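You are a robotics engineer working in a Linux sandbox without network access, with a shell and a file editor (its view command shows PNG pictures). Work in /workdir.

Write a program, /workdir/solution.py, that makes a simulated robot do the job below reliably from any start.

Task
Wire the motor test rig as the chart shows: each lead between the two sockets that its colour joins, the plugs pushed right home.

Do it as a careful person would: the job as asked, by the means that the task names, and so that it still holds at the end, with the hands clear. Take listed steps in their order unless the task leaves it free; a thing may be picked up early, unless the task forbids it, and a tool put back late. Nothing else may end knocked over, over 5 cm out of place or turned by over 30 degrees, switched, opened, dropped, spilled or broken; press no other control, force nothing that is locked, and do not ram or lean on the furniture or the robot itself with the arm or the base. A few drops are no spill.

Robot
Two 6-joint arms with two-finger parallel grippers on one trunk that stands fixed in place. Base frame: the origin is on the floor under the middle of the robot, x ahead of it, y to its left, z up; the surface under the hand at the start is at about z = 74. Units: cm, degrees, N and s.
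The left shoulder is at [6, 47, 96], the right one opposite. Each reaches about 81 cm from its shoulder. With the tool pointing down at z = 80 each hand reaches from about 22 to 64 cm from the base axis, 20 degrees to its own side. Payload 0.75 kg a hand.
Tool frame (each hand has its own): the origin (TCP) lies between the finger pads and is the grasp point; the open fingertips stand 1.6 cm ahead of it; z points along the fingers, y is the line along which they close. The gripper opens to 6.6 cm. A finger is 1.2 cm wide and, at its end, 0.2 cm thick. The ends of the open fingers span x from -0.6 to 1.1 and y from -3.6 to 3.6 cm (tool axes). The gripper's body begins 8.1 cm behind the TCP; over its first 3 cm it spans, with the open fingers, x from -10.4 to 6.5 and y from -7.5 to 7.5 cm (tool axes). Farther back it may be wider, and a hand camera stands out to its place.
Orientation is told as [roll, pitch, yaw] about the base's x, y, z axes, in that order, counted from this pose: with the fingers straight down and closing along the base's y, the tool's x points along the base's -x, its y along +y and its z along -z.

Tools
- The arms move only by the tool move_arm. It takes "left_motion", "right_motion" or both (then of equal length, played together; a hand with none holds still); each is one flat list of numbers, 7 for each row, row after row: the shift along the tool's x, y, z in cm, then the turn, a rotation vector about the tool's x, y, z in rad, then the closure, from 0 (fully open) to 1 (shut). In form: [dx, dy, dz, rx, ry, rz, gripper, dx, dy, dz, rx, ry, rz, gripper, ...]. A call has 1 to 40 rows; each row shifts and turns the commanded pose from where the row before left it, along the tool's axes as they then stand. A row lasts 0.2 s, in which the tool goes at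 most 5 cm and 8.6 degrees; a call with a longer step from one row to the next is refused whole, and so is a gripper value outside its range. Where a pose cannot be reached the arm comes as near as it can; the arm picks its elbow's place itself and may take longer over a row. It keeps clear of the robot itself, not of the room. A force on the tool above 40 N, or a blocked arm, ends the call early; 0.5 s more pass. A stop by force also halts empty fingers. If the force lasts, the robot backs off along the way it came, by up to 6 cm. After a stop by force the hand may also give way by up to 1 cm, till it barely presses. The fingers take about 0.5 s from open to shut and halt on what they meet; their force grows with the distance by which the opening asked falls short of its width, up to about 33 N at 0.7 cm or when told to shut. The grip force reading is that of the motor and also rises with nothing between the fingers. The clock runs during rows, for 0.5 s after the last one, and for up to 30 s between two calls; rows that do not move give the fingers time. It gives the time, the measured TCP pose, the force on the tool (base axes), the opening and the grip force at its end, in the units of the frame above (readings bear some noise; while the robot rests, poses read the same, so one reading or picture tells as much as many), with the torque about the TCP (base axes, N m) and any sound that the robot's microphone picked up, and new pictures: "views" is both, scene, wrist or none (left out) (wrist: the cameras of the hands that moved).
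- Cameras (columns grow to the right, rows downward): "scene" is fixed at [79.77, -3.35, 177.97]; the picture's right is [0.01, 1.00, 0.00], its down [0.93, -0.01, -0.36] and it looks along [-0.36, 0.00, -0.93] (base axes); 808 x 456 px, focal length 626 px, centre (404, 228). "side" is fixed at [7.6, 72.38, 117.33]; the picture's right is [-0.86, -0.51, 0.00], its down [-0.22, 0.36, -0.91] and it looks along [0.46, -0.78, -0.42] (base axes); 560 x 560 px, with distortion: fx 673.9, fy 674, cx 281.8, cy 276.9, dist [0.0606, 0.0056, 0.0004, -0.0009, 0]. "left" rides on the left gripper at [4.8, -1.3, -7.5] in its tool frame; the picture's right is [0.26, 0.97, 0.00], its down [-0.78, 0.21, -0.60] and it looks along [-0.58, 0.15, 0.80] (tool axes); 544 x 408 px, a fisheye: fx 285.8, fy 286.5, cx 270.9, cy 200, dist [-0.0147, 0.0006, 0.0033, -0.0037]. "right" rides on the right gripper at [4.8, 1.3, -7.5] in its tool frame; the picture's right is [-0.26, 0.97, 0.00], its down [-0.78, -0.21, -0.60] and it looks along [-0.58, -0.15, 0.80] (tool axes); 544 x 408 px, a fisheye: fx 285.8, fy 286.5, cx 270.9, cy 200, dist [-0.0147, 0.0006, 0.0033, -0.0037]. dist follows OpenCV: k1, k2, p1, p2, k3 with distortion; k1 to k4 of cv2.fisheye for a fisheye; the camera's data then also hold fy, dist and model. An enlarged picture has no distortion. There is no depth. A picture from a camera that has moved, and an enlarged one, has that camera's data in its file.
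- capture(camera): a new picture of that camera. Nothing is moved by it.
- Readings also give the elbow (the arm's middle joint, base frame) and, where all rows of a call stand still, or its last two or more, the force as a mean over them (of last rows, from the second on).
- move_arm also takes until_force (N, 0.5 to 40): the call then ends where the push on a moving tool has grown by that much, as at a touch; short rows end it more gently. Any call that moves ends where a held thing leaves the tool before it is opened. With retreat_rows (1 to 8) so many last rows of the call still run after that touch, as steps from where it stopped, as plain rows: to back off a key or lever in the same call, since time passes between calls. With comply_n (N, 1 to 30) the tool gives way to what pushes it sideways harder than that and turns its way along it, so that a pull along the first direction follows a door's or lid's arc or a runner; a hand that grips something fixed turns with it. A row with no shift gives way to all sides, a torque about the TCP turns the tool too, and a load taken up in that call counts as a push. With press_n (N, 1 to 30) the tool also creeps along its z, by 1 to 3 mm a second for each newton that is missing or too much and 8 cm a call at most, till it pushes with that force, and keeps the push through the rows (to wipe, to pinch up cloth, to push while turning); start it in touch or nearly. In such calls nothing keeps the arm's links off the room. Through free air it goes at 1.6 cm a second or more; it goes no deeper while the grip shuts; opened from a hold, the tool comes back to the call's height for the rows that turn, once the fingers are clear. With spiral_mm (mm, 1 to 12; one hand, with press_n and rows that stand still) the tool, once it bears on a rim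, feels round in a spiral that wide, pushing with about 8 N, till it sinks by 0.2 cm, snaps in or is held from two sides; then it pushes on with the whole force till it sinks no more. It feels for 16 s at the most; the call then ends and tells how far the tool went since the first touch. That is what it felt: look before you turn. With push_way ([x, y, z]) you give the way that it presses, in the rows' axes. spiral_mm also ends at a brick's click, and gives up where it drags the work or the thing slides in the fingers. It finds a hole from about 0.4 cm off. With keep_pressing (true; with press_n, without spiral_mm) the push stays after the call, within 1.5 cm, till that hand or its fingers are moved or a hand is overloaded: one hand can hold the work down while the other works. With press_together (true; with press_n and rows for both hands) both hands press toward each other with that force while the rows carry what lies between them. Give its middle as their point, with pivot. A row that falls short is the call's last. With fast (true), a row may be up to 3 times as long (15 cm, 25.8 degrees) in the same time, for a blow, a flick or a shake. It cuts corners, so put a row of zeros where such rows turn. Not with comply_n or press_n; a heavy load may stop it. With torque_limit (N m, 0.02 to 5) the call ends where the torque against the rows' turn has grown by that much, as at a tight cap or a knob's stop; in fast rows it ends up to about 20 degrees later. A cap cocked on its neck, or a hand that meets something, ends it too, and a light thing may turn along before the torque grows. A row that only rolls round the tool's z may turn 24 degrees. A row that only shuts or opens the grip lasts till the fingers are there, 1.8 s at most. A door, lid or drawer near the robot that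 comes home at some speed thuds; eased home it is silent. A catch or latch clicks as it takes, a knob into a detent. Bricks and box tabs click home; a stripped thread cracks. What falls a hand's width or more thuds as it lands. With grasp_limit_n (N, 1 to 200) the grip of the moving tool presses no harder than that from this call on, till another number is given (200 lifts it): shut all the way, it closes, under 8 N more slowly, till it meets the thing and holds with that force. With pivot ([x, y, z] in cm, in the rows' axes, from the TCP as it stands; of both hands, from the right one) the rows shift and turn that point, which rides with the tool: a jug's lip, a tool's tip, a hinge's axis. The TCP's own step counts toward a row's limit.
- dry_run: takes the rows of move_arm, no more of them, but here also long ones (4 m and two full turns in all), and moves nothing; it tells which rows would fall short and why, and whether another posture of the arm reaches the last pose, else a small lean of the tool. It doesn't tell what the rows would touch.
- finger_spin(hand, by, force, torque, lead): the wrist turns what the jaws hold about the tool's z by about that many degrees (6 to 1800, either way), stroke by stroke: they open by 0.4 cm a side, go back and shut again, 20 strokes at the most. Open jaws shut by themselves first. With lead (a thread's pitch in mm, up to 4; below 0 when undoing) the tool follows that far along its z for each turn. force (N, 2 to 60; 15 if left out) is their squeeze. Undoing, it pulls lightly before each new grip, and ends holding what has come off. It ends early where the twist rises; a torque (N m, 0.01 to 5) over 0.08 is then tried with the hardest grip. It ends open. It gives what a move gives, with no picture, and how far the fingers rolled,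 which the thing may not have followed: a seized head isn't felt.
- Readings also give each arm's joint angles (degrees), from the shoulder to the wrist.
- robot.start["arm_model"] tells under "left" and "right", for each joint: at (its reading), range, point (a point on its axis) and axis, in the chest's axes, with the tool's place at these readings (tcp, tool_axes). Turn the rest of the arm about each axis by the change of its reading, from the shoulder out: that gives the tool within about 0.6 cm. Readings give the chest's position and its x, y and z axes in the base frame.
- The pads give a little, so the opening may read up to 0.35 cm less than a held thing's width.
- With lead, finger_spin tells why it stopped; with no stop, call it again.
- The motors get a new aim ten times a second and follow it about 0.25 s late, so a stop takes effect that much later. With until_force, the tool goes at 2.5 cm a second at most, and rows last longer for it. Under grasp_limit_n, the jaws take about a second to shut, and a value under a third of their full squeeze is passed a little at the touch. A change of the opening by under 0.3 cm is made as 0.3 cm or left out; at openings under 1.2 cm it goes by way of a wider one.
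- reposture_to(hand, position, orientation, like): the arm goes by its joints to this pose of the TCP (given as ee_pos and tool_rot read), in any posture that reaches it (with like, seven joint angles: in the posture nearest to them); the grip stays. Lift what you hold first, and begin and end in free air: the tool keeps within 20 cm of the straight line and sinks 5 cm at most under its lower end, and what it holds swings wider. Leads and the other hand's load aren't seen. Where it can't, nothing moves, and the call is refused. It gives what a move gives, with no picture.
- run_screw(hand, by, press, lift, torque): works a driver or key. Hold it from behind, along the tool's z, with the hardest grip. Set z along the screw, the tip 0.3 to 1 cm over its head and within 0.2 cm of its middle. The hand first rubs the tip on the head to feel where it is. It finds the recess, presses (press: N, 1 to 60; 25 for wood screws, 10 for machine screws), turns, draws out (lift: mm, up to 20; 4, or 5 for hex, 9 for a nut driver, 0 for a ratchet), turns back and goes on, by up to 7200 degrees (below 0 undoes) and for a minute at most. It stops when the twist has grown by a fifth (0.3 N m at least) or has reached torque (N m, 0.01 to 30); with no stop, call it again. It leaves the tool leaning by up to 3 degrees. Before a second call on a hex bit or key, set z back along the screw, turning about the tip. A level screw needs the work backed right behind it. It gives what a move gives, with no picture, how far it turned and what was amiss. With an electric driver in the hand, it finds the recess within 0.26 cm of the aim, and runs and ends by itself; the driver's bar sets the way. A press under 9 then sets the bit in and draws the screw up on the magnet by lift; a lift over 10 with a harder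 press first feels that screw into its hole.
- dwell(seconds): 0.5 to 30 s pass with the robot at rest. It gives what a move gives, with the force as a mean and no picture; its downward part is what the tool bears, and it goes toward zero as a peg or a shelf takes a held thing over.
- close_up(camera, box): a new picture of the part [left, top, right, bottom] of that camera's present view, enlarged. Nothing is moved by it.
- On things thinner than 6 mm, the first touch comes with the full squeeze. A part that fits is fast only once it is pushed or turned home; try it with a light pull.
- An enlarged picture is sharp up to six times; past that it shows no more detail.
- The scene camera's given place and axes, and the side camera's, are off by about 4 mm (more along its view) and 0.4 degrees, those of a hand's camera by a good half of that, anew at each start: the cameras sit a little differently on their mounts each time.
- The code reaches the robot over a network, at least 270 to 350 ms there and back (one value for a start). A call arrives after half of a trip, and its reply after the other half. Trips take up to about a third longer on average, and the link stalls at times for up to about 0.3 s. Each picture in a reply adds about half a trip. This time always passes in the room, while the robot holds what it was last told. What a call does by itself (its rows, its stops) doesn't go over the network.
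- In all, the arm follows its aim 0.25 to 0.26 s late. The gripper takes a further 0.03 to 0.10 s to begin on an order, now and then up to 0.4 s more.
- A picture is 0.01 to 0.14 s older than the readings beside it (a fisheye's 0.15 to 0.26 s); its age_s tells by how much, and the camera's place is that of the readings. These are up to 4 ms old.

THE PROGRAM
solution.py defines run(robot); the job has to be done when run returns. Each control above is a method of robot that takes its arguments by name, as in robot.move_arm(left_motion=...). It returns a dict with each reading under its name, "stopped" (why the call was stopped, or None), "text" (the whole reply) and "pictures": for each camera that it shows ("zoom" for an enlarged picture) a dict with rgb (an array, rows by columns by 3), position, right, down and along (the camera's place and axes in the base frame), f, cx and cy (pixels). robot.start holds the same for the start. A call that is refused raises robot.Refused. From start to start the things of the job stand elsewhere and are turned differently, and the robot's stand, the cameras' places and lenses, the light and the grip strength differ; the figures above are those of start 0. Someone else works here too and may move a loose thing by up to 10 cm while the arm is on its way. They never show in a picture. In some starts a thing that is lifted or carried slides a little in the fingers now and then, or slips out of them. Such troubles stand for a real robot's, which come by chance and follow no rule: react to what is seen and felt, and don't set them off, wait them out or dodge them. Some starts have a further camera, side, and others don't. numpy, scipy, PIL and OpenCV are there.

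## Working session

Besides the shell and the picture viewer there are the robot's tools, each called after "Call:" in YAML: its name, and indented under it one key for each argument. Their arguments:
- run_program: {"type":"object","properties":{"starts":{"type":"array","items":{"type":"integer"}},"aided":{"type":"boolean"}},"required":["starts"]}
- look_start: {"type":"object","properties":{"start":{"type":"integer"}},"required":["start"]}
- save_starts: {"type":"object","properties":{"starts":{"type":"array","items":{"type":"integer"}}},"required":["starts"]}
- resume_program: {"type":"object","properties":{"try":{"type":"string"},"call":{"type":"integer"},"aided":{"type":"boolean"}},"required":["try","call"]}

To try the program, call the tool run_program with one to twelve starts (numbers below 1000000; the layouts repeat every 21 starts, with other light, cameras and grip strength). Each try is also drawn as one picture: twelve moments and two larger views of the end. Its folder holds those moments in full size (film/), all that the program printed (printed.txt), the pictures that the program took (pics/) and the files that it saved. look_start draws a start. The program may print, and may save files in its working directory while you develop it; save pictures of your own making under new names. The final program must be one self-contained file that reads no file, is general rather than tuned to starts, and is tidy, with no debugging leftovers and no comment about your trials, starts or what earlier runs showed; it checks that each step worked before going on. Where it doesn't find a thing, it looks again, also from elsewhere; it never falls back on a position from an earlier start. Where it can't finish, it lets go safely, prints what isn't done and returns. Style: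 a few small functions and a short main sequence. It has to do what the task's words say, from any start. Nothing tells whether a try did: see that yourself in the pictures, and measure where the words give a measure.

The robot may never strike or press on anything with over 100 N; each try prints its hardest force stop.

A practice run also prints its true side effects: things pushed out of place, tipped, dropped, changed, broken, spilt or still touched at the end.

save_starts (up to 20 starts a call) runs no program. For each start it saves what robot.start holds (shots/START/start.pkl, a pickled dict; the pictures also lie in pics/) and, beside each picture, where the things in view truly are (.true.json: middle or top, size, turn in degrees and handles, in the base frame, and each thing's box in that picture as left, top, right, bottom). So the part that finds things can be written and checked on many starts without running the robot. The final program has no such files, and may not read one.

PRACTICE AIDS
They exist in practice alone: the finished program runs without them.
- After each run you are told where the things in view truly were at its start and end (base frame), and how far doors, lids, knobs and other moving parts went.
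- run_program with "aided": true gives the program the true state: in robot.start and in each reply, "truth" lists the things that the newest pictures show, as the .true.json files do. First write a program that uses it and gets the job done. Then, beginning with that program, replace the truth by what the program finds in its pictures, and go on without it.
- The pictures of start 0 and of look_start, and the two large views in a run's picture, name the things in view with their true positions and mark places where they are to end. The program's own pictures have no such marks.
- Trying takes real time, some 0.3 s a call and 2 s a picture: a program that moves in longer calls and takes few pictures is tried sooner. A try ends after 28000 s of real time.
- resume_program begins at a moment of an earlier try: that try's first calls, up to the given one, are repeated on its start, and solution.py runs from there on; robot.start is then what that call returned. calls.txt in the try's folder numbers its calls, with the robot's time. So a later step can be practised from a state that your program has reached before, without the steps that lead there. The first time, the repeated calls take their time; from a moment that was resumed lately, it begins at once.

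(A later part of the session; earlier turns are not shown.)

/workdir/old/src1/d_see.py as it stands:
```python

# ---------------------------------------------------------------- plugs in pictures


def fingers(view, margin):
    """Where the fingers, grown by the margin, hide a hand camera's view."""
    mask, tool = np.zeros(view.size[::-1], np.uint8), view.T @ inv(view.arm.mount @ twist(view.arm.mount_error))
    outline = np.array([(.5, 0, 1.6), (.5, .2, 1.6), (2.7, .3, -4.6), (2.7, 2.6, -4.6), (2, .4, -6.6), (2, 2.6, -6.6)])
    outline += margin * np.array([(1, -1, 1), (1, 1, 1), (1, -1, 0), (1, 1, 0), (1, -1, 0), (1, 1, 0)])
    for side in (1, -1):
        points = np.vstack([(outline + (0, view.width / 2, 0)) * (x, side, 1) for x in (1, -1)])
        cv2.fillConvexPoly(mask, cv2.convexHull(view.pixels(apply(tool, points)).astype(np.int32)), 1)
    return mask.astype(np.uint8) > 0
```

```bash
cd /workdir && ls && wc -l src/*.py && cat build.sh devwrap.py && cat src/a_base.py src/b_arm.py
```

```text
build.sh
cal.pkl
cal2.pkl
chk.py
col.py
devlib.py
devwrap.py
e8.py
face.png
fr.py
fric.py
geo.py
held.pkl
ins.py
jseq.py
kin.py
lands.py
last.sh
look.pkl
m.py
mk_held.py
mont.py
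nt.sh
nthere.py
old
pics
pics.py
play.py
replay.py
resume.py
runs
seg.sh
shots
sm.py
snaps.py
solution.py
src
st.py
start0
stats.py
stiff.py
stiff2.py
t_fit.py
t_h2.py
t_h3.py
t_held.py
t_map.py
t_next.py
t_plan.py
t_seat.py
t_sock.py
t_spots.py
t_touch.py
trk.py
v
vis.py
  126 src/a_base.py
  196 src/b_arm.py
  152 src/c_rig.py
  170 src/d_see.py
   91 src/e_plan.py
  226 src/f_job.py
  961 total
cd /workdir; cat src/*.py $1 devwrap.py > solution.py; python3 -m pyflakes solution.py 2>/dev/null || python3 -c "import ast;ast.parse(open('/workdir/solution.py').read())"

# ---- dev only
import pickle as _pickle, time as _time, traceback as _tb
class _Log:
    def __init__(s, robot):
        s._r, s.log, s.start, s.Refused = robot, [], robot.start, robot.Refused
        s._keep('start', {}, robot.start)
    def _keep(s, name, k, r):
        r = dict(r); r['pictures'] = {c: {a: b for a, b in p.items() if a != 'rgb'} for c, p in r.get('pictures', {}).items()}
        if _rigs: r['_state'] = _pickle.dumps(({a: b for a, b in _rigs[-1].__dict__.items() if a not in ('arms', 'sightings', 'robot')}, [{a: b for a, b in arm.__dict__.items() if a not in ('robot', 'view')} for arm in _rigs[-1].arms]))
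        s.log.append((name, k, r))
    def __getattr__(s, name):
        def f(**k):
            r = getattr(s._r, name)(**k); s._keep(name, k, r); return r
        return f
_notes, _rigs = [], []
_init = Rig.__init__
def _reg(s, *a): _init(s, *a); _rigs.append(s)
Rig.__init__ = _reg
def _restore(robot, blob):
    r, A = _pickle.loads(blob); arms = [Arm.__new__(Arm) for a in A]
    for arm, a in zip(arms, A):
        arm.__dict__.update(a, robot=robot)
        if 'left_ee_pos' in robot.start:
            arm.take_in(robot.start)
    rig = Rig(r['T'], arms); rig.__dict__.update(r); return rig
def _truth(p):
    t = [t for t in _robot.log[-1][2].get('truth', []) if t['name'].endswith(' plug')]
    if t:
        t = min(t, key=lambda t: norm(np.array(t['centre']) - p - 2 * UP)); return f"T{t['centre']}/{t['tilt']}"
_ORDER=[('yellow','SWITCH OUT'),('yellow','METER A'),('green','METER COM'),('green','SPEED LOW'),('blue','MOTOR +'),('blue','SPEED WIPER'),('black','MOTOR -'),('black','SUPPLY -'),('red','SUPPLY +'),('red','SWITCH IN')]
def _hd(T): return round(np.degrees(np.arctan2(-T[1, 2], -T[0, 2])))
def _pl(T): return None if T is None else f"({T[0,3]:.1f},{T[1,3]:.1f},{T[2,3]:.1f})@{_hd(T)}"
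def dbg(*a):
    _notes.append(f"[{len(_robot.log)-1}] " + ' '.join(str(np.round(x, 2)) if isinstance(x, (float, np.ndarray)) else str(x) for x in a))
    if _live: print(_notes[-1])
_run, _live = run, False
def run(robot):
    global _robot
    _robot = _Log(robot); np.set_printoptions(suppress=True, precision=2, linewidth=200)
    try: _run(_robot)
    except Exception: _notes.append(_tb.format_exc()[-700:]); print('EXC', _tb.format_exc()[-200:])
    finally:
        if not _live:
            _pickle.dump(_robot.log, open('log.pkl', 'wb')); open('notes.txt', 'w').write('\n'.join(_notes) + '\n')
"""Wires the motor test rig as its chart shows.

The rig serves as the target on which both arms are calibrated. A plug is taken off the table with
the hand leaning over its cord, so that the hand, leaning the other way, holds it upright. A plug
that can't be taken so where it lies is first laid out in front of the rig.
Lengths are in cm, angles in degrees; poses are 4 x 4 matrices in the base frame.
"""
import itertools

import cv2
import numpy as np
from scipy.optimize import least_squares
from scipy.spatial.transform import Rotation

TABLE, DECK, HIGH = 74.0, 78.15, 90.0  # heights of the table, of the modules' tops and of travel
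UP = np.array([0.0, 0.0, 1.0])


class Setback(Exception):
    """A step didn't work; the plug is looked for and tried anew."""


# ---------------------------------------------------------------- geometry

inv, norm = np.linalg.inv, np.linalg.norm


def first(option):
    return option[0]


def unit(v):
    return v / norm(v, axis=-1, keepdims=True)


def rot(axes, angles):
    return Rotation.from_euler(axes, angles, degrees=True).as_matrix()


def rotvec(T):
    return Rotation.from_matrix(T[:3, :3]).as_rotvec()


def pose(R=np.eye(3), p=(0, 0, 0)):
    T = np.eye(4)
    T[:3, :3], T[:3, 3] = R, p
    return T


def twist(x):
    return pose(Rotation.from_rotvec(x[:3]).as_matrix(), x[3:])


def shifted(T, by):
    return pose(p=by) @ T


def raised(T, height):
    return shifted(T, max(height - T[2, 3], 0) * UP)


def apply(T, points):
    return np.asarray(points, float) @ T[:3, :3].T + T[:3, 3]


def inside(x, y, box, margin=0.0):
    return (x > box[0] - margin) & (x < box[1] + margin) & (y > box[2] - margin) & (y < box[3] + margin)


DOWN = np.diag([-1.0, 1.0, -1.0])


def leaning(heading, lean):
    """Tool axes with the fingers leaning toward the heading and the camera on the other side."""
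    return rot("ZY", [heading, -lean]) @ DOWN


class View:
    """An undistorted picture with its camera's pose T."""

    def __init__(self, pic):
        u, _, v = np.linalg.svd(np.column_stack([pic["right"], pic["down"], pic["along"]]))
        self.rgb, self.T = pic["rgb"], pose(u @ v, pic["position"])
        self.K = np.array([[pic["f"], 0, pic["cx"] - .5], [0, pic["f"], pic["cy"] - .5], [0, 0, 1]])

    def pixels(self, points, T=None):
        q = apply(inv(self.T if T is None else T), points) @ self.K.T
        return q[..., :2] / np.maximum(q[..., 2:], 1e-3)

    def on_plane(self, px, plane):
        """The x and y at which the pixels' rays meet the plane."""
        q = np.c_[px, np.ones(len(px))] @ inv(self.homography(plane)).T
        return q[:, :2] / q[:, 2:]

    def homography(self, plane):
        return self.K @ (inv(self.T) @ plane)[:3, [0, 1, 3]]

    def sample(self, image, points):
        """The image's values where a grid of points shows; 0 outside the picture."""
        return cv2.remap(image, np.float32(self.pixels(points)), None, cv2.INTER_LINEAR)

    def cover(self, solids):
        """Where convex solids, given by their corners, show."""
        mask = np.zeros(self.rgb.shape[:2], np.uint8)
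        for corners in solids:
            hull = cv2.convexHull(np.int32(np.clip(self.pixels(corners), -9999, 9999) * 8))
            cv2.fillConvexPoly(mask, hull, 1, shift=3)
        return mask > 0


def grid(scale, box):
    """The x and y of the pixels of a top view, at so many pixels per cm."""
    return np.mgrid[box[0]:box[1]:1 / scale, box[2]:box[3]:1 / scale]


def correlate(image, patch, mask):
    score = cv2.matchTemplate(image, patch, cv2.TM_CCOEFF_NORMED, mask=np.uint8(mask))
    return np.where(np.abs(score) <= 1, score, 0)


def best_of(score):
    return np.unravel_index(np.argmax(score), score.shape)


def disc(radius):
    return cv2.getStructuringElement(cv2.MORPH_ELLIPSE, (2 * round(radius) + 1,) * 2)


# ---------------------------------------------------------------- the arms

WRIST_AXES = rot("Y", -90) @ DOWN
STIFFNESS = np.array([550, 550, 550, 200, 200, 200])  # of the joints, in N cm per degree
WIDE, NEAR, HELD = (70, 0, 474, 330), (130, 0, 410, 240), (171, 40, 371, 240)  # parts of a hand camera's picture
HALVES = (75, 0, 290, 120), (252, 0, 467, 120)
FINGERTIP = [(x, y, 1.6) for x in (-.12, .87) for y in (0, .2)]
FINGER = [*FINGERTIP, (-2.2, .55, -5), (1.9, .45, -5), (-2.2, 3, -5), (2.3, 3, -5)]
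KNUCKLE = list(itertools.product((-2.3, 2.9), (.65, 3.4), (-6.6, -4.8)))
PALM = [list(itertools.product((-2, 2), (-7.5, 7.5), (-8.1, -11))),
        [(x, y, z) for x, z in ((5.4, -6.7), (6.2, -7.9), (0, -9)) for y in (-3.3, 3.3)],  # camera
        [(x, y, z) for x, z in ((-9.7, -9.3), (-11.1, -11.6), (0, -9)) for y in (-3.3, 3.3)]]  # bracket


def jaws(width, parts=(FINGER, KNUCKLE)):
    """The corners of the fingers' parts, in the tool's frame."""
    return [(np.array(part) + (0, width / 2, 0)) * (1, side, 1) for part in parts for side in (1, -1)]


class Arm:
    """One arm. Its poses are the true ones: those of the joints' readings plus their calibrated offsets."""

    def __init__(self, robot, side):
        self.robot, self.side, self.sign = robot, side, 1 if side == "left" else -1
        model = robot.start["arm_model"][side]
        shoulder, elbow, wrist, tcp = np.array([*(model["point"][i] for i in (1, 3, 5)), model["tcp"]])
        self.shoulder = shoulder + robot.start["chest position"]
        self.links = norm([elbow - shoulder, wrist - elbow, tcp - wrist], axis=1)
        self.crook = np.degrees(np.arccos(unit(elbow - shoulder)[2])) - model["at"][1]
        self.shoulder_end = model["range"][1][1]
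        self.offsets, self.mount_error, self.grip = np.zeros(6), np.zeros(6), 0.0
        self.take_in(robot.start)
        self.aim = self.reading
        self.mount = inv(self.reading) @ View(robot.start["pictures"][side]).T

    def take_in(self, reply):
        self.reading = pose(rot("xyz", reply[self.side + "_tool_rot"]) @ DOWN, reply[self.side + "_ee_pos"])
        self.width, self.force = reply[self.side + "_gripper_width"], np.array(reply[self.side + "_wrist_force"])

    def forward(self, q):
        upper, fore = rot("ZY", [[q[0], q[1] + self.crook - 90], [q[0], q[1] + q[2] - 90]])
        R = fore @ rot("XYX", q[3:]) @ WRIST_AXES
        return pose(R, self.shoulder + self.links @ [upper[:, 0], fore[:, 0], R[:, 2]])

    def joints(self, T):
        """Elbow up, wrist bent the usual way; beyond reach, the all but stretched arm."""
        upper, fore, hand = self.links
        w = T[:3, 3] - hand * T[:3, 2] - self.shoulder
        r = min(norm(w), upper + fore - .3)
        a, b = np.degrees(np.arccos([(upper ** 2 + r * r - fore ** 2) / (2 * upper * r),
                                     (fore ** 2 + r * r - upper ** 2) / (2 * fore * r)]))
        heading, rise = np.degrees([np.arctan2(w[1], w[0]), np.arcsin(unit(w)[2])])
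        M = rot("ZY", [heading, b - rise]).T @ T[:3, :3] @ WRIST_AXES.T
        wrist = np.arctan2(M[1, 0], -M[2, 0]), np.arccos(np.clip(M[0, 0], -1, 1)), np.arctan2(M[0, 1], M[0, 2])
        return np.r_[heading, 90 - rise - a - self.crook, a + b + self.crook, np.degrees(wrist)]

    def ease(self, T):
        """By how many degrees the pose is clear of the joints' ends and of the singular postures."""
        q = self.joints(T) - self.offsets
        return min(self.shoulder_end - q[1], q[1] + 45, (q[2] - self.crook - 20) / 2, 140 - q[2],
                   105 - abs(q[3]), q[4] - 14, 116 - q[4], 165 - abs(q[5]))

    @property
    def tool(self):
        return self.forward(self.joints(self.reading) + self.offsets)

    def camera(self, q):
        return self.forward(q + self.offsets) @ self.mount @ twist(self.mount_error)

    def send(self, rows, **options):
        reply = self.robot.move_arm(**{self.side + "_motion": np.ravel(rows).tolist()}, **options)
        self.take_in(reply)
        self.stopped = reply["stopped"] or ("out of reach" in reply["text"] and "the arm fell short")
        return reply

    def play(self, path, rest=0, **options):
        """Runs the commanded pose along the path, then holds it for so many rows; gives the last reply."""
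        steps = [inv(a) @ b for a, b in zip([self.aim] + path, path)] + [np.eye(4)] * rest
        self.aim = path[-1] if path else self.aim
        for i in range(0, len(steps), 40):
            reply = self.send([(*s[:3, 3], *rotvec(s), self.grip) for s in steps[i:i + 40]], **options)
            if self.stopped:
                if "sank" not in self.stopped: dbg("STOP", self.stopped[:90])
                self.aim = self.reading
                break
        return reply

    def go(self, path, rest=0):
        """Runs a path on which nothing should stop the arm."""
        self.play(path, rest)
        if self.stopped:
            raise Setback(self.stopped)

    def line(self, goal, step):
        """A straight path of commanded poses."""
        turn, shift = rotvec(inv(self.aim) @ goal), goal[:3, 3] - self.aim[:3, 3]
        n = int(max(norm(shift) / step, norm(turn) / .12)) + 1
        return [shifted(self.aim @ twist(np.r_[turn * t, 0, 0, 0]), shift * t) for t in np.arange(1, n + 1) / n]

    def sweep(self, q0, q1, floor=0):
        """A path on which all joints turn evenly, raised where it dips under the floor."""
        n = int(np.abs(q1 - q0).max() / 9) + 1
        while True:
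            path = [raised(self.forward(q), floor) for q in np.linspace(q0, q1, n + 1)]
            steps = [inv(a) @ b for a, b in zip(path, path[1:])]
            excess = max(max(norm(s[:3, 3]) / 3.5, norm(rotvec(s)) / .14) for s in steps)
            if excess <= 1:
                return path[1:]
            n = int(n * excess) + 1

    def travel(self, goal, rest=1):
        """Goes up, across and down to the goal."""
        self.aim = self.reading
        here, there = self.joints(self.aim), self.joints(goal) - self.offsets
        over_here, over_there = (self.joints(raised(self.forward(q), HIGH)) for q in (here, there))
        floor = min(self.forward(over_here)[2, 3], self.forward(over_there)[2, 3], HIGH)
        self.go(self.sweep(here, over_here) + self.sweep(over_here, over_there, floor)
                + self.sweep(over_there, there), rest)

    def nudge(self, by, step=1.5):
        self.go(self.line(shifted(self.aim, by), step))

    def head_for(self, goal, step=.7):
        self.go(self.line(self.aim @ inv(self.tool) @ goal, step))

    def settle(self, goal, within, point):
        """Goes straight to the goal; works against the joints' friction till the tool's point is there."""
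        for attempt in range(9):
            miss = apply(goal, point) - apply(self.tool, point)
            miss[2] -= np.clip(miss[2], -.15, .15)
            if attempt < 2 and norm(rotvec(inv(self.tool) @ goal)) > .015:
                self.head_for(goal)
            elif norm(miss) > within:
                self.nudge(.75 * miss, .7)
            else:
                break
        dbg("settle", attempt, apply(goal, point) - apply(self.tool, point), np.degrees(rotvec(goal @ inv(self.tool))))

    def press_down(self, force=4, **options):
        return self.play([], 12, press_n=force, push_way=(-self.tool[2, :3]).tolist(), **options)

    def bear(self, force):
        """Winds the joints up by as much as it takes for the tool to meet this force."""
        q = self.joints(self.reading)
        levers = np.degrees([(self.forward(q + turn) - self.forward(q))[:3, 3] for turn in np.eye(6)])
        return self.play(self.line(self.forward(self.joints(self.aim) + levers @ (self.force - force) / STIFFNESS), .4))

    def relax(self):
        """Unwinds the joints, so that the tool presses on nothing."""
        for _ in range(4):
            self.bear(2 * UP)
            if norm(self.force) < 7:
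                break
        self.aim = self.reading

    def open_to(self, width, rest=0):
        """Sets the opening; without rows of rest, it changes during the next move."""
        self.grip = float(np.clip(1 - width / 6.6, 0, 1))
        if rest:
            self.play([], rest)

    def squeeze(self, force=200):
        self.play([], 3, grasp_limit_n=force)

    def regrip(self):
        """Lets go for a moment, too short for a springy cord to pull the plug away, and grips with full force."""
        self.send([(0, 0, 0, 0, 0, 0, grip) for grip in (1 - 1.5 / 6.6, 1, 1, 1)], grasp_limit_n=200)

    def look(self, box):
        view = View(self.robot.close_up(camera=self.side, box=list(box))["pictures"]["zoom"])
        view.arm, view.q, view.width = self, self.joints(view.T @ inv(self.mount)), self.width
        view.T, self.view = self.camera(view.q), view
        return view

    def look_at(self, target, heading, lean, distance, box):
        """Points the fingers at the target, or as near to it as they can, and takes a picture."""
        R, homeward = leaning(heading, lean), unit((self.shoulder - target) * (1, 1, 0))
        goals = [pose(R, target - distance * R[:, 2] + shift * homeward) for shift in range(25)]
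        self.travel(max(goals, key=lambda goal: min(self.ease(goal), 4)), 2)
        return self.look(box)

    def park(self):
        """Goes out of the way, to where the camera overlooks the arm's half of the table."""
        self.open_to(6.6)
        goal = pose(leaning(-15 * self.sign, 20), (34, 26 * self.sign, 117))
        if norm(self.tool[:3, 3] - goal[:3, 3]) > 3:
            self.travel(goal, 2)


def hidden(view, margin):
    """Where the fingers, grown by about the margin, hide a hand camera's view."""
    tool = view.T @ inv(view.arm.mount @ twist(view.arm.mount_error))
    mask = view.cover(apply(tool, part) for part in jaws(view.width))
    return cv2.dilate(np.uint8(mask), disc(margin * view.K[0, 0] / 10)) > 0
```

```bash
cd /workdir && cat src/c_rig.py src/d_see.py
```

```text
# ---------------------------------------------------------------- the rig

# In the rig's frame: x away from its user, y to the left, z = 0 on the modules' tops.
SOCKETS = {"SUPPLY +": (4.7, 11.9), "SUPPLY -": (4.7, 7.9), "METER COM": (4.7, 2.7), "METER V": (4.7, -1.1),
           "METER A": (4.7, -4.9), "MOTOR +": (4.7, -9.1), "MOTOR -": (4.7, -12.7),
           "SWITCH IN": (-4.7, 10.2), "SWITCH OUT": (-4.7, 5.8),
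           "SPEED LOW": (-4.7, -2.4), "SPEED WIPER": (-4.7, -6.4), "SPEED HIGH": (-4.7, -10.4)}
RED_SOCKETS = ("SUPPLY +", "METER V", "METER A", "MOTOR +")
BOARD = (-7.1, 12.2, -15.1, 15.1)  # boxes are (x from, x to, y from, y to)
MODULES = {(3.4, 11.6, 5.5, 14.2): (75, 110, 115), (3.4, 11.6, -6.9, 4.6): (215, 215, 200),
           (3.4, 11.6, -14.2, -7.7): (85, 85, 85), (-6.0, 1.5, 3.0, 12.9): (140, 140, 140),
           (-6.0, 1.5, -12.6, -0.2): (200, 190, 140)}  # with their colours
FITTINGS = {(-2.7, -0.7, 6.7, 9.3): DECK + .8, (-2.7, -0.7, -7.4, -5.4): DECK + 1.2,
            (6.8, 9.0, -13.7, -8.3): DECK + 2}  # rocker, knob and motor, with their heights
SURROUNDINGS = {(-99, -28, -99, 99): 82, (14, 99, -33, 33): 90, (-99, 99, -99, -47): 78}  # stand, chart and trays


def drawn_face(x, y):
    """The rig's colours, seen from above."""
    face = np.full(x.shape + (3,), (110, 145, 165), np.uint8)
    face[inside(x, y, BOARD)] = 150, 120, 80
    for box, colour in MODULES.items():
        face[inside(x, y, box)] = colour
    for name, (sx, sy) in SOCKETS.items():
        r = np.hypot(x - sx, y - sy)
        face[r < .75] = (200, 70, 65) if name in RED_SOCKETS else 60
        face[r < .3] = 160
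        face[r < .23] = 45
    return face


def search_rig(view):
    """The rig's rough pose, found by sliding its drawing over a top view."""
    x, y = grid(3, (6, 94, -44, 44))
    top, found = view.sample(view.rgb, np.dstack([x, y, 0 * x + DECK])), []
    for yaw in range(-45, 46, 3):
        u, v = np.tensordot(rot("Z", -yaw)[:2, :2], grid(9, (-17, 17, -17, 17)), 1)
        score = correlate(top, cv2.blur(drawn_face(u, v), (3, 3))[::3, ::3], inside(u, v, BOARD)[::3, ::3])
        at = best_of(score)
        found.append((score[at], pose(rot("Z", yaw), (x[at] + 17, y[at] + 17, DECK))))
    return max(found, key=first)


def peak(score):
    """The best match's shift (columns, rows) from the map's middle, or None."""
    i, j = best_of(score)
    if score[i, j] < .6 or not (0 < i < len(score) - 1 and 0 < j < len(score) - 1):
        return None
    fine = [(a - c) / (2 * (a + c - 2 * b) - 1e-9) for a, b, c in (score[i, j - 1:j + 2], score[i - 1:i + 2, j])]
    return np.array([j, i]) + fine - len(score) // 2


class Rig:
    """The rig's pose T, the plugs that stand in it, and the sightings of it that calibrate the arms."""

    def __init__(self, T, arms):
        self.T, self.rough, self.arms = T, T, arms
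        self.sightings, self.plugged = [], {}

    def socket(self, name):
        return apply(self.T, (*SOCKETS[name], 0))

    def blocks(self):
        """Boxes with their tops' heights: those of the rig's body, and those of what stands on it."""
        body = [(BOARD, TABLE + 1), *((box, DECK) for box in MODULES)]
        plugs = [(np.repeat(SOCKETS[name], 2) + (-.6, .6, -.6, .6), DECK + 5.5) for name in self.plugged]
        return body, [*FITTINGS.items(), *plugs]

    def ground(self, points, margin=0.0, more=()):
        """The height of the table, the rig, a standing plug or a further block under each point."""
        x, y, _ = np.moveaxis(apply(inv(self.T), points), -1, 0)
        blocks = itertools.chain(*self.blocks(), more)
        return np.max([np.where(inside(x, y, box, margin), top, TABLE) for box, top in blocks], 0)

    def covers(self, view):
        """Where the rig's body shows in a view, and where the things on it do."""
        return [view.cover(apply(self.T, list(itertools.product(np.add(box[:2], (-.4, .4)), np.add(box[2:], (-.4, .4)),
                                                                (foot - DECK, top - DECK + .2)))) for box, top in blocks)
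                for blocks, foot in zip(self.blocks(), (TABLE, DECK))]

    def match(self, view, reach):
        """For each socket in view, its name and how well its drawing matches at each shift."""
        rgb = np.pad(cv2.GaussianBlur(view.rgb, (0, 0), .7), ((reach, reach), (reach, reach), (0, 0)), "edge")
        for name, (sx, sy) in SOCKETS.items():
            px = view.pixels(self.socket(name) + [(a, b, 0) for a in (-1, 1) for b in (-1, 1)])
            (u0, v0), (u1, v1) = np.floor(px.min(0)).astype(int), np.ceil(px.max(0)).astype(int)
            if min(u0, v0) < 0 or max(u1, v1) > min(view.rgb.shape[:2]) or v1 - v0 < 8:
                continue
            v, u = np.mgrid[3 * v0:3 * v1, 3 * u0:3 * u1] / 3
            x, y = view.on_plane(np.c_[u.ravel(), v.ravel()], self.T).T.reshape(2, *u.shape)
            patch = cv2.GaussianBlur(drawn_face(x, y), (0, 0), 2.5)[::3, ::3]
            window = rgb[v0:v1 + 2 * reach, u0:u1 + 2 * reach]
            yield name, correlate(window, patch, np.hypot(x - sx, y - sy)[::3, ::3] < 1.1)

    def sight(self, view, doubt):
        """Finds the sockets in a view whose pose is off by about doubt degrees; notes and counts those that agree."""
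        f, start, spread = view.K[0, 0], view.T, doubt * np.repeat([.01, .2], 3)
        maps = [score for _, score in self.match(view, int(f * np.radians(doubt)) + 5)]
        if not maps:
            return 0
        votes = sum(cv2.dilate(np.maximum(m, 0) ** 3, disc(5)) for m in maps)
        dv, du = np.array(best_of(cv2.GaussianBlur(votes, (0, 0), 3))) - len(votes) // 2
        x = np.array([dv / f, -du / f, 0, 0, 0, 0])
        for reach in (14, 5, 3):
            view.T = start @ twist(x)
            shifts = {name: peak(score) for name, score in self.match(view, reach)}
            names = np.array([name for name in shifts if shifts[name] is not None])
            if len(names) < 4:
                view.T = start
                return 0
            points = np.array([self.socket(name) for name in names])
            px = view.pixels(points) + [shifts[name] for name in names]
            for width in (reach / 2, .6):
                x = least_squares(lambda x: np.r_[(view.pixels(points, start @ twist(x)) - px).ravel(), x / spread / 2],
                                  x, loss="cauchy", f_scale=width, x_scale=spread).x
        agree, view.T = norm(view.pixels(points, start @ twist(x)) - px, axis=1) < 1.5, start
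        if agree.sum() >= 6:
            self.sightings.append((view, apply(inv(self.T), points[agree]), px[agree]))
        return agree.sum()

    def calibrate(self):
        """Fits the rig's pose, the joints' offsets and the cameras' mounts; gives the typical miss in pixels."""
        spread = np.r_[.03, 1, 1, np.tile(np.r_[1.5, .7, .7, 3, 3, 3, [.003] * 3, [.2] * 3], 2)]

        def misfit(x):
            self.T = self.rough @ twist(np.r_[0, 0, x[:3], 0])
            for arm, part in zip(self.arms, x[3:].reshape(2, 12)):
                arm.offsets, arm.mount_error = part[:6].copy(), part[6:].copy()
            misses = [view.pixels(apply(self.T, points), view.arm.camera(view.q)) - px
                      for view, points, px in self.sightings]
            return np.r_[np.vstack(misses).ravel(), x / spread]

        x = least_squares(misfit, 0 * spread, x_scale=5 * spread, loss="soft_l1", f_scale=2, ftol=1e-5).x
        return np.median(np.abs(misfit(x)[:-len(x)]))


def survey(robot, arms):
    """Finds the rig and calibrates both arms on it."""
    score, T = search_rig(View(robot.start["pictures"]["scene"]))
    rig = Rig(T, arms)
    for arm in arms:
        arm.park()
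    for arm in arms:
        for heading, lean in ((25, 20), (-10, 45), (-70, 45), (-60, 10), (-115, 10)):
            n = rig.sight(arm.look_at(T[:3, 3], heading * arm.sign, lean, 18, WIDE), 7)
            dbg(arm.side, heading, lean, n)
        arm.park()
    miss = rig.calibrate()
    dbg(score, miss, rig.T[:3, 3], arms[0].offsets, arms[0].mount_error, arms[1].offsets, arms[1].mount_error)
    return rig


# ---------------------------------------------------------------- leads in pictures

COLOURS = {"red": (.1, .5), "yellow": (0, .5), "green": (.05, .35), "blue": (.2, .42), "black": (.1, .55)}
SCALE = 8  # pixels per cm in top views


def ring(radius, z):
    angles = np.radians(np.arange(22.5, 360, 45))
    return np.c_[radius * np.cos(angles), radius * np.sin(angles), np.full(8, z)]


# A plug's frame lies where its pin leaves its body, with z along the pin and y across two flats.
BODY = np.vstack([ring(.48, 0), ring(.61, -.13), ring(.61, -2.67), ring(.48, -2.8)])
PIN = np.vstack([ring(.21, 0), ring(.21, 1.35), ring(.11, 1.56)])
TAIL = np.vstack([ring(.35, -2.8), ring(.22, -3.7)])
TIP, GRIPPED = np.array([0, 0, 1.55]), np.array([0, 0, -1.6])


def lying(point, heading):
    """A plug that lies with its gripped part at the point and its cord leaving toward the heading."""
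    return pose(leaning(heading, -90), point) @ pose(p=-GRIPPED)


def heading_of(plug):
    return np.degrees(np.arctan2(-plug[1, 2], -plug[0, 2]))


def tint(view, colour):
    """How strongly each pixel shows a lead's colour; COLOURS holds the values for 'not' and 'surely'."""
    r, g, b = cv2.split(np.float32(cv2.GaussianBlur(view.rgb, (0, 0), .8) / view.arm.table_colour * (55, 70, 82)))
    top = np.maximum(np.maximum(r, g), b)
    hues = {"red": r - np.maximum(g, b), "yellow": np.minimum(r, 1.1 * g) - b,
            "green": g - np.maximum(r, b), "blue": b - np.maximum(r, g)}
    if colour in hues:
        return hues[colour] / (top + 3)
    return np.maximum(1 - top / 50, -.4) - 2 * np.maximum(np.max(list(hues.values()), 0) / (top + 3) - .25, 0)


def evidence(view, colour):
    low, high = COLOURS[colour]
    return np.clip((tint(view, colour) - low) / (high - low), 0, 1)


def maxima(score, points, apart, least, count):
    """The indices of the highest scores, best first, at points that lie so far apart."""
    score, found = score.copy(), []
    while len(found) < count and score.max() > least:
        found.append(best_of(score))
        score[norm(points - points[found[-1]], axis=2) < apart] = least
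    return found


def wiring_in(view, rig):
    """The two sockets of each colour, from the dots on the chart (a plan of the rig), or None."""
    x, y = grid(SCALE, (0, 30, -40, 40))
    points = apply(rig.T @ pose(rot("Y", -65), (16, 0, TABLE - DECK)), np.dstack([x, y, 0 * x]))
    r, free = norm(grid(SCALE, (-2, 2.1, -2, 2.1)), axis=0), view.sample(np.float32(~hidden(view, .3)), points)
    core, rim, dots = r < .7, (r > 1.2) & (r < 1.8), []
    for colour in COLOURS:
        score = cv2.filter2D(view.sample(evidence(view, colour), points), -1, core / core.sum() - rim / rim.sum())
        dots += [(x[at] + 1j * y[at]) for at in maxima(score * cv2.erode(free, disc(SCALE)), points, 3, .4, 2)]
    if len(dots) < 2 * len(COLOURS):
        return None
    dots, sockets = np.array(dots), np.array([complex(*xy) for xy in SOCKETS.values()])
    a, b = dots[list(best_of(abs(dots[:, None] - dots)))]
    plans = [p + (dots - a) * (q - p) / (b - a) for p, q in itertools.permutations(sockets, 2)]
    gaps = min((abs(plan[:, None] - sockets) for plan in plans if .5 < plan.std() / dots.std() < 1),
               key=lambda gaps: gaps.min(1).sum())
    names = [list(SOCKETS)[i] for i in gaps.argmin(1)]
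    dbg("chart", gaps.min(1))
    if gaps.min(1).max() < 1.5 and len(set(names)) == len(names):
        return dict(zip(COLOURS, zip(names[::2], names[1::2])))


class Map:
    """A top view of a part of the table, put together from views: for each colour, where it shows."""

    def __init__(self, rig, views, area):
        x, y = grid(SCALE, area)
        self.points = np.dstack([x, y, rig.ground(np.dstack([x, y, 0 * x])) + .55])
        self.on_rig, sharpness = self.points[..., 2] > TABLE + 1, []
        for view in views:
            body, things = rig.covers(view)
            seen, past_rig = (view.sample(np.float32(~mask), self.points) > .99 for mask in (hidden(view, .2) | things, body))
            sharpness.append((seen & (past_rig | self.on_rig)) * view.K[0, 0] / norm(self.points - view.T[:3, 3], axis=2) ** 2)
        self.views, self.seen, self.source = views, np.max(sharpness, 0) > 0, np.argmax(sharpness, 0)

    def shows(self, colour):
        return self.seen * np.choose(self.source, [v.sample(evidence(v, colour), self.points) for v in self.views])

    def plugs(self, colour):
        """(Score, pose) of the likeliest lying plugs of a colour: thick bars with a cord at one end."""
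        shown, scores, headings = np.float32(self.shows(colour)), [], range(0, 360, 15)
        for heading in headings:
            u, v = np.tensordot(rot("Z", -heading)[:2, :2], grid(SCALE, (-3.5, 3.6, -3.5, 3.6)), 1)
            parts = ((1, (-1.4, 1.1, 0, .4)), (-.6, (-1.6, 1.3, .9, 1.4)), (-.4, (-3.1, -2, 0, .5)), (.25, (1.5, 2.5, 0, .2)))
            kernel = sum(weight * inside(u, abs(v), box, .01) / inside(u, abs(v), box, .01).sum() for weight, box in parts)
            scores.append(cv2.filter2D(shown, -1, kernel))
        score, heading = np.max(scores, 0) - .3 * self.on_rig, np.array(headings)[np.argmax(scores, 0)]
        return [(score[at], lying(self.points[at], heading[at])) for at in maxima(score, self.points, 3, .45, 6)]


def outline(view, T, parts):
    """Points on the outline of a plug's parts, in its frame, and the outward directions there, in the picture."""
    points, normals = [], []
    for part in parts:
        px = view.pixels(apply(T, part))
        hull = cv2.convexHull(np.float32(px), returnPoints=False)[:, 0]
        a, b = hull, np.roll(hull, -1)
        lengths = np.cumsum(np.r_[0, norm(px[b] - px[a], axis=1)])
        side, share = np.divmod(np.interp(np.arange(0, lengths[-1], 3), lengths, range(len(lengths))), 1)
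        a, b = a[side.astype(int)], b[side.astype(int)]
        edge, out = part[a] + share[:, None] * (part[b] - part[a]), unit(px[b] - px[a])[:, ::-1] * (1, -1)
        others = view.cover(apply(T, other) for other in (BODY, PIN, TAIL) if other is not part)
        bare = view.sample(np.float32(others), apply(T, edge)[None])[0] == 0
        points, normals = [*points, *edge[bare]], [*normals, *out[bare]]
    return np.array(points), np.array(normals)


def fit_plug(view, colour, start, spread):
    """The share of a plug's outline that fits the picture, and its pose, sought near the start.

    The spread tells how far it may turn about and shift along its own axes."""
    hue, free = tint(view, colour)[..., None], np.float32(~hidden(view, .05))
    rgb = cv2.GaussianBlur(np.sqrt(np.float32(view.rgb)), (0, 0), .8) / 10
    pixel = norm(start[:3, 3] - view.T[:3, 3]) / view.K[0, 0]
    spread, pivot = np.r_[np.radians(spread[:3]), spread[3:]], pose(p=GRIPPED)

    def placed(x):
        return start @ pivot @ twist(x) @ inv(pivot)

    def fit(x):
        for image, reach in ((hue, .4), (hue, .25), (rgb, .15), (rgb, .08), (rgb, .04)):
            points, normals = outline(view, placed(x), [BODY] if image is hue else [BODY, PIN, TAIL])
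            steps = np.arange(-int(reach / pixel) - 3, int(reach / pixel) + 4)
            across = np.float32(view.pixels(apply(placed(x), points))[:, None] + steps[:, None] * normals[:, None])
            values, clear = (np.atleast_3d(cv2.remap(a, across, None, cv2.INTER_LINEAR)) for a in (image, free))
            drops = (values[:, :-4] + values[:, 1:-3] - values[:, 3:-1] - values[:, 4:]) * (clear[:, :-4] * clear[:, 4:] > .99)
            drops = drops[..., 0] if image is hue else norm(drops, axis=2)
            in_view = clear[:, len(steps) // 2 - 3, 0] * clear[:, len(steps) // 2 + 3, 0] > .99
            found, edge = in_view & (drops.max(1) > .15), across[np.arange(len(points)), drops.argmax(1) + 2]

            def misses(x):
                return ((view.pixels(apply(placed(x), points)) - edge) * normals).sum(1)[found] * pixel

            x = least_squares(lambda x: np.r_[np.tanh(misses(x) / (reach / 3 + pixel)) / 2, x / spread], x,
                              x_scale=spread, ftol=1e-4).x
        return (np.abs(misses(x)) < max(.025, 1.5 * pixel)).sum() / (in_view.sum() + 5), x

    fits = [fit(spread * (0, tilt, 0, 0, 0, along)) for tilt, along in ((0, 0), (0, -1.2), (0, 1.2), (-1.5, 0), (1.5, 0))]
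    share, x = max(fits, key=lambda f: f[0] - .005 * norm(f[1] / spread) ** 2)
    return share, placed(x)


def way_to_socket(rig, view, name, plug):
    """The share of a socket's rings that shows, and the shift to its middle from a plug's tip that stands on the rig."""
    x, y = grid(50, (-1.6, 1.61) * 2)
    points = apply(rig.T, np.dstack([x + SOCKETS[name][0], y + SOCKETS[name][1], 0 * x]))
    top = view.sample(cv2.GaussianBlur(np.sqrt(np.float32(view.rgb)), (0, 0), 1), points)
    slopes = cv2.Sobel(top, -1, 0, 1) + 1j * cv2.Sobel(top, -1, 1, 0)
    edges = (slopes ** 2).sum(2)  # with twice their angle, so that it is all one which side is the brighter
    edges /= abs(edges) + 2
    z = (x + 1j * y)[36:-36, 36:-36]
    rings = sum(np.exp(-((abs(z) - radius) / .03) ** 2) for radius in (.75, .3, .23)) * np.exp(-2j * np.angle(z))
    score = (cv2.filter2D(edges.real, -1, rings.real) - cv2.filter2D(edges.imag, -1, rings.imag)) / abs(rings).sum()
    at = best_of(score * (np.hypot(x, y) < .8))
    tip = apply(rig.T, (*view.on_plane(view.pixels(apply(plug, [TIP])), rig.T)[0], 0))
    return score[at], points[at] - tip
```

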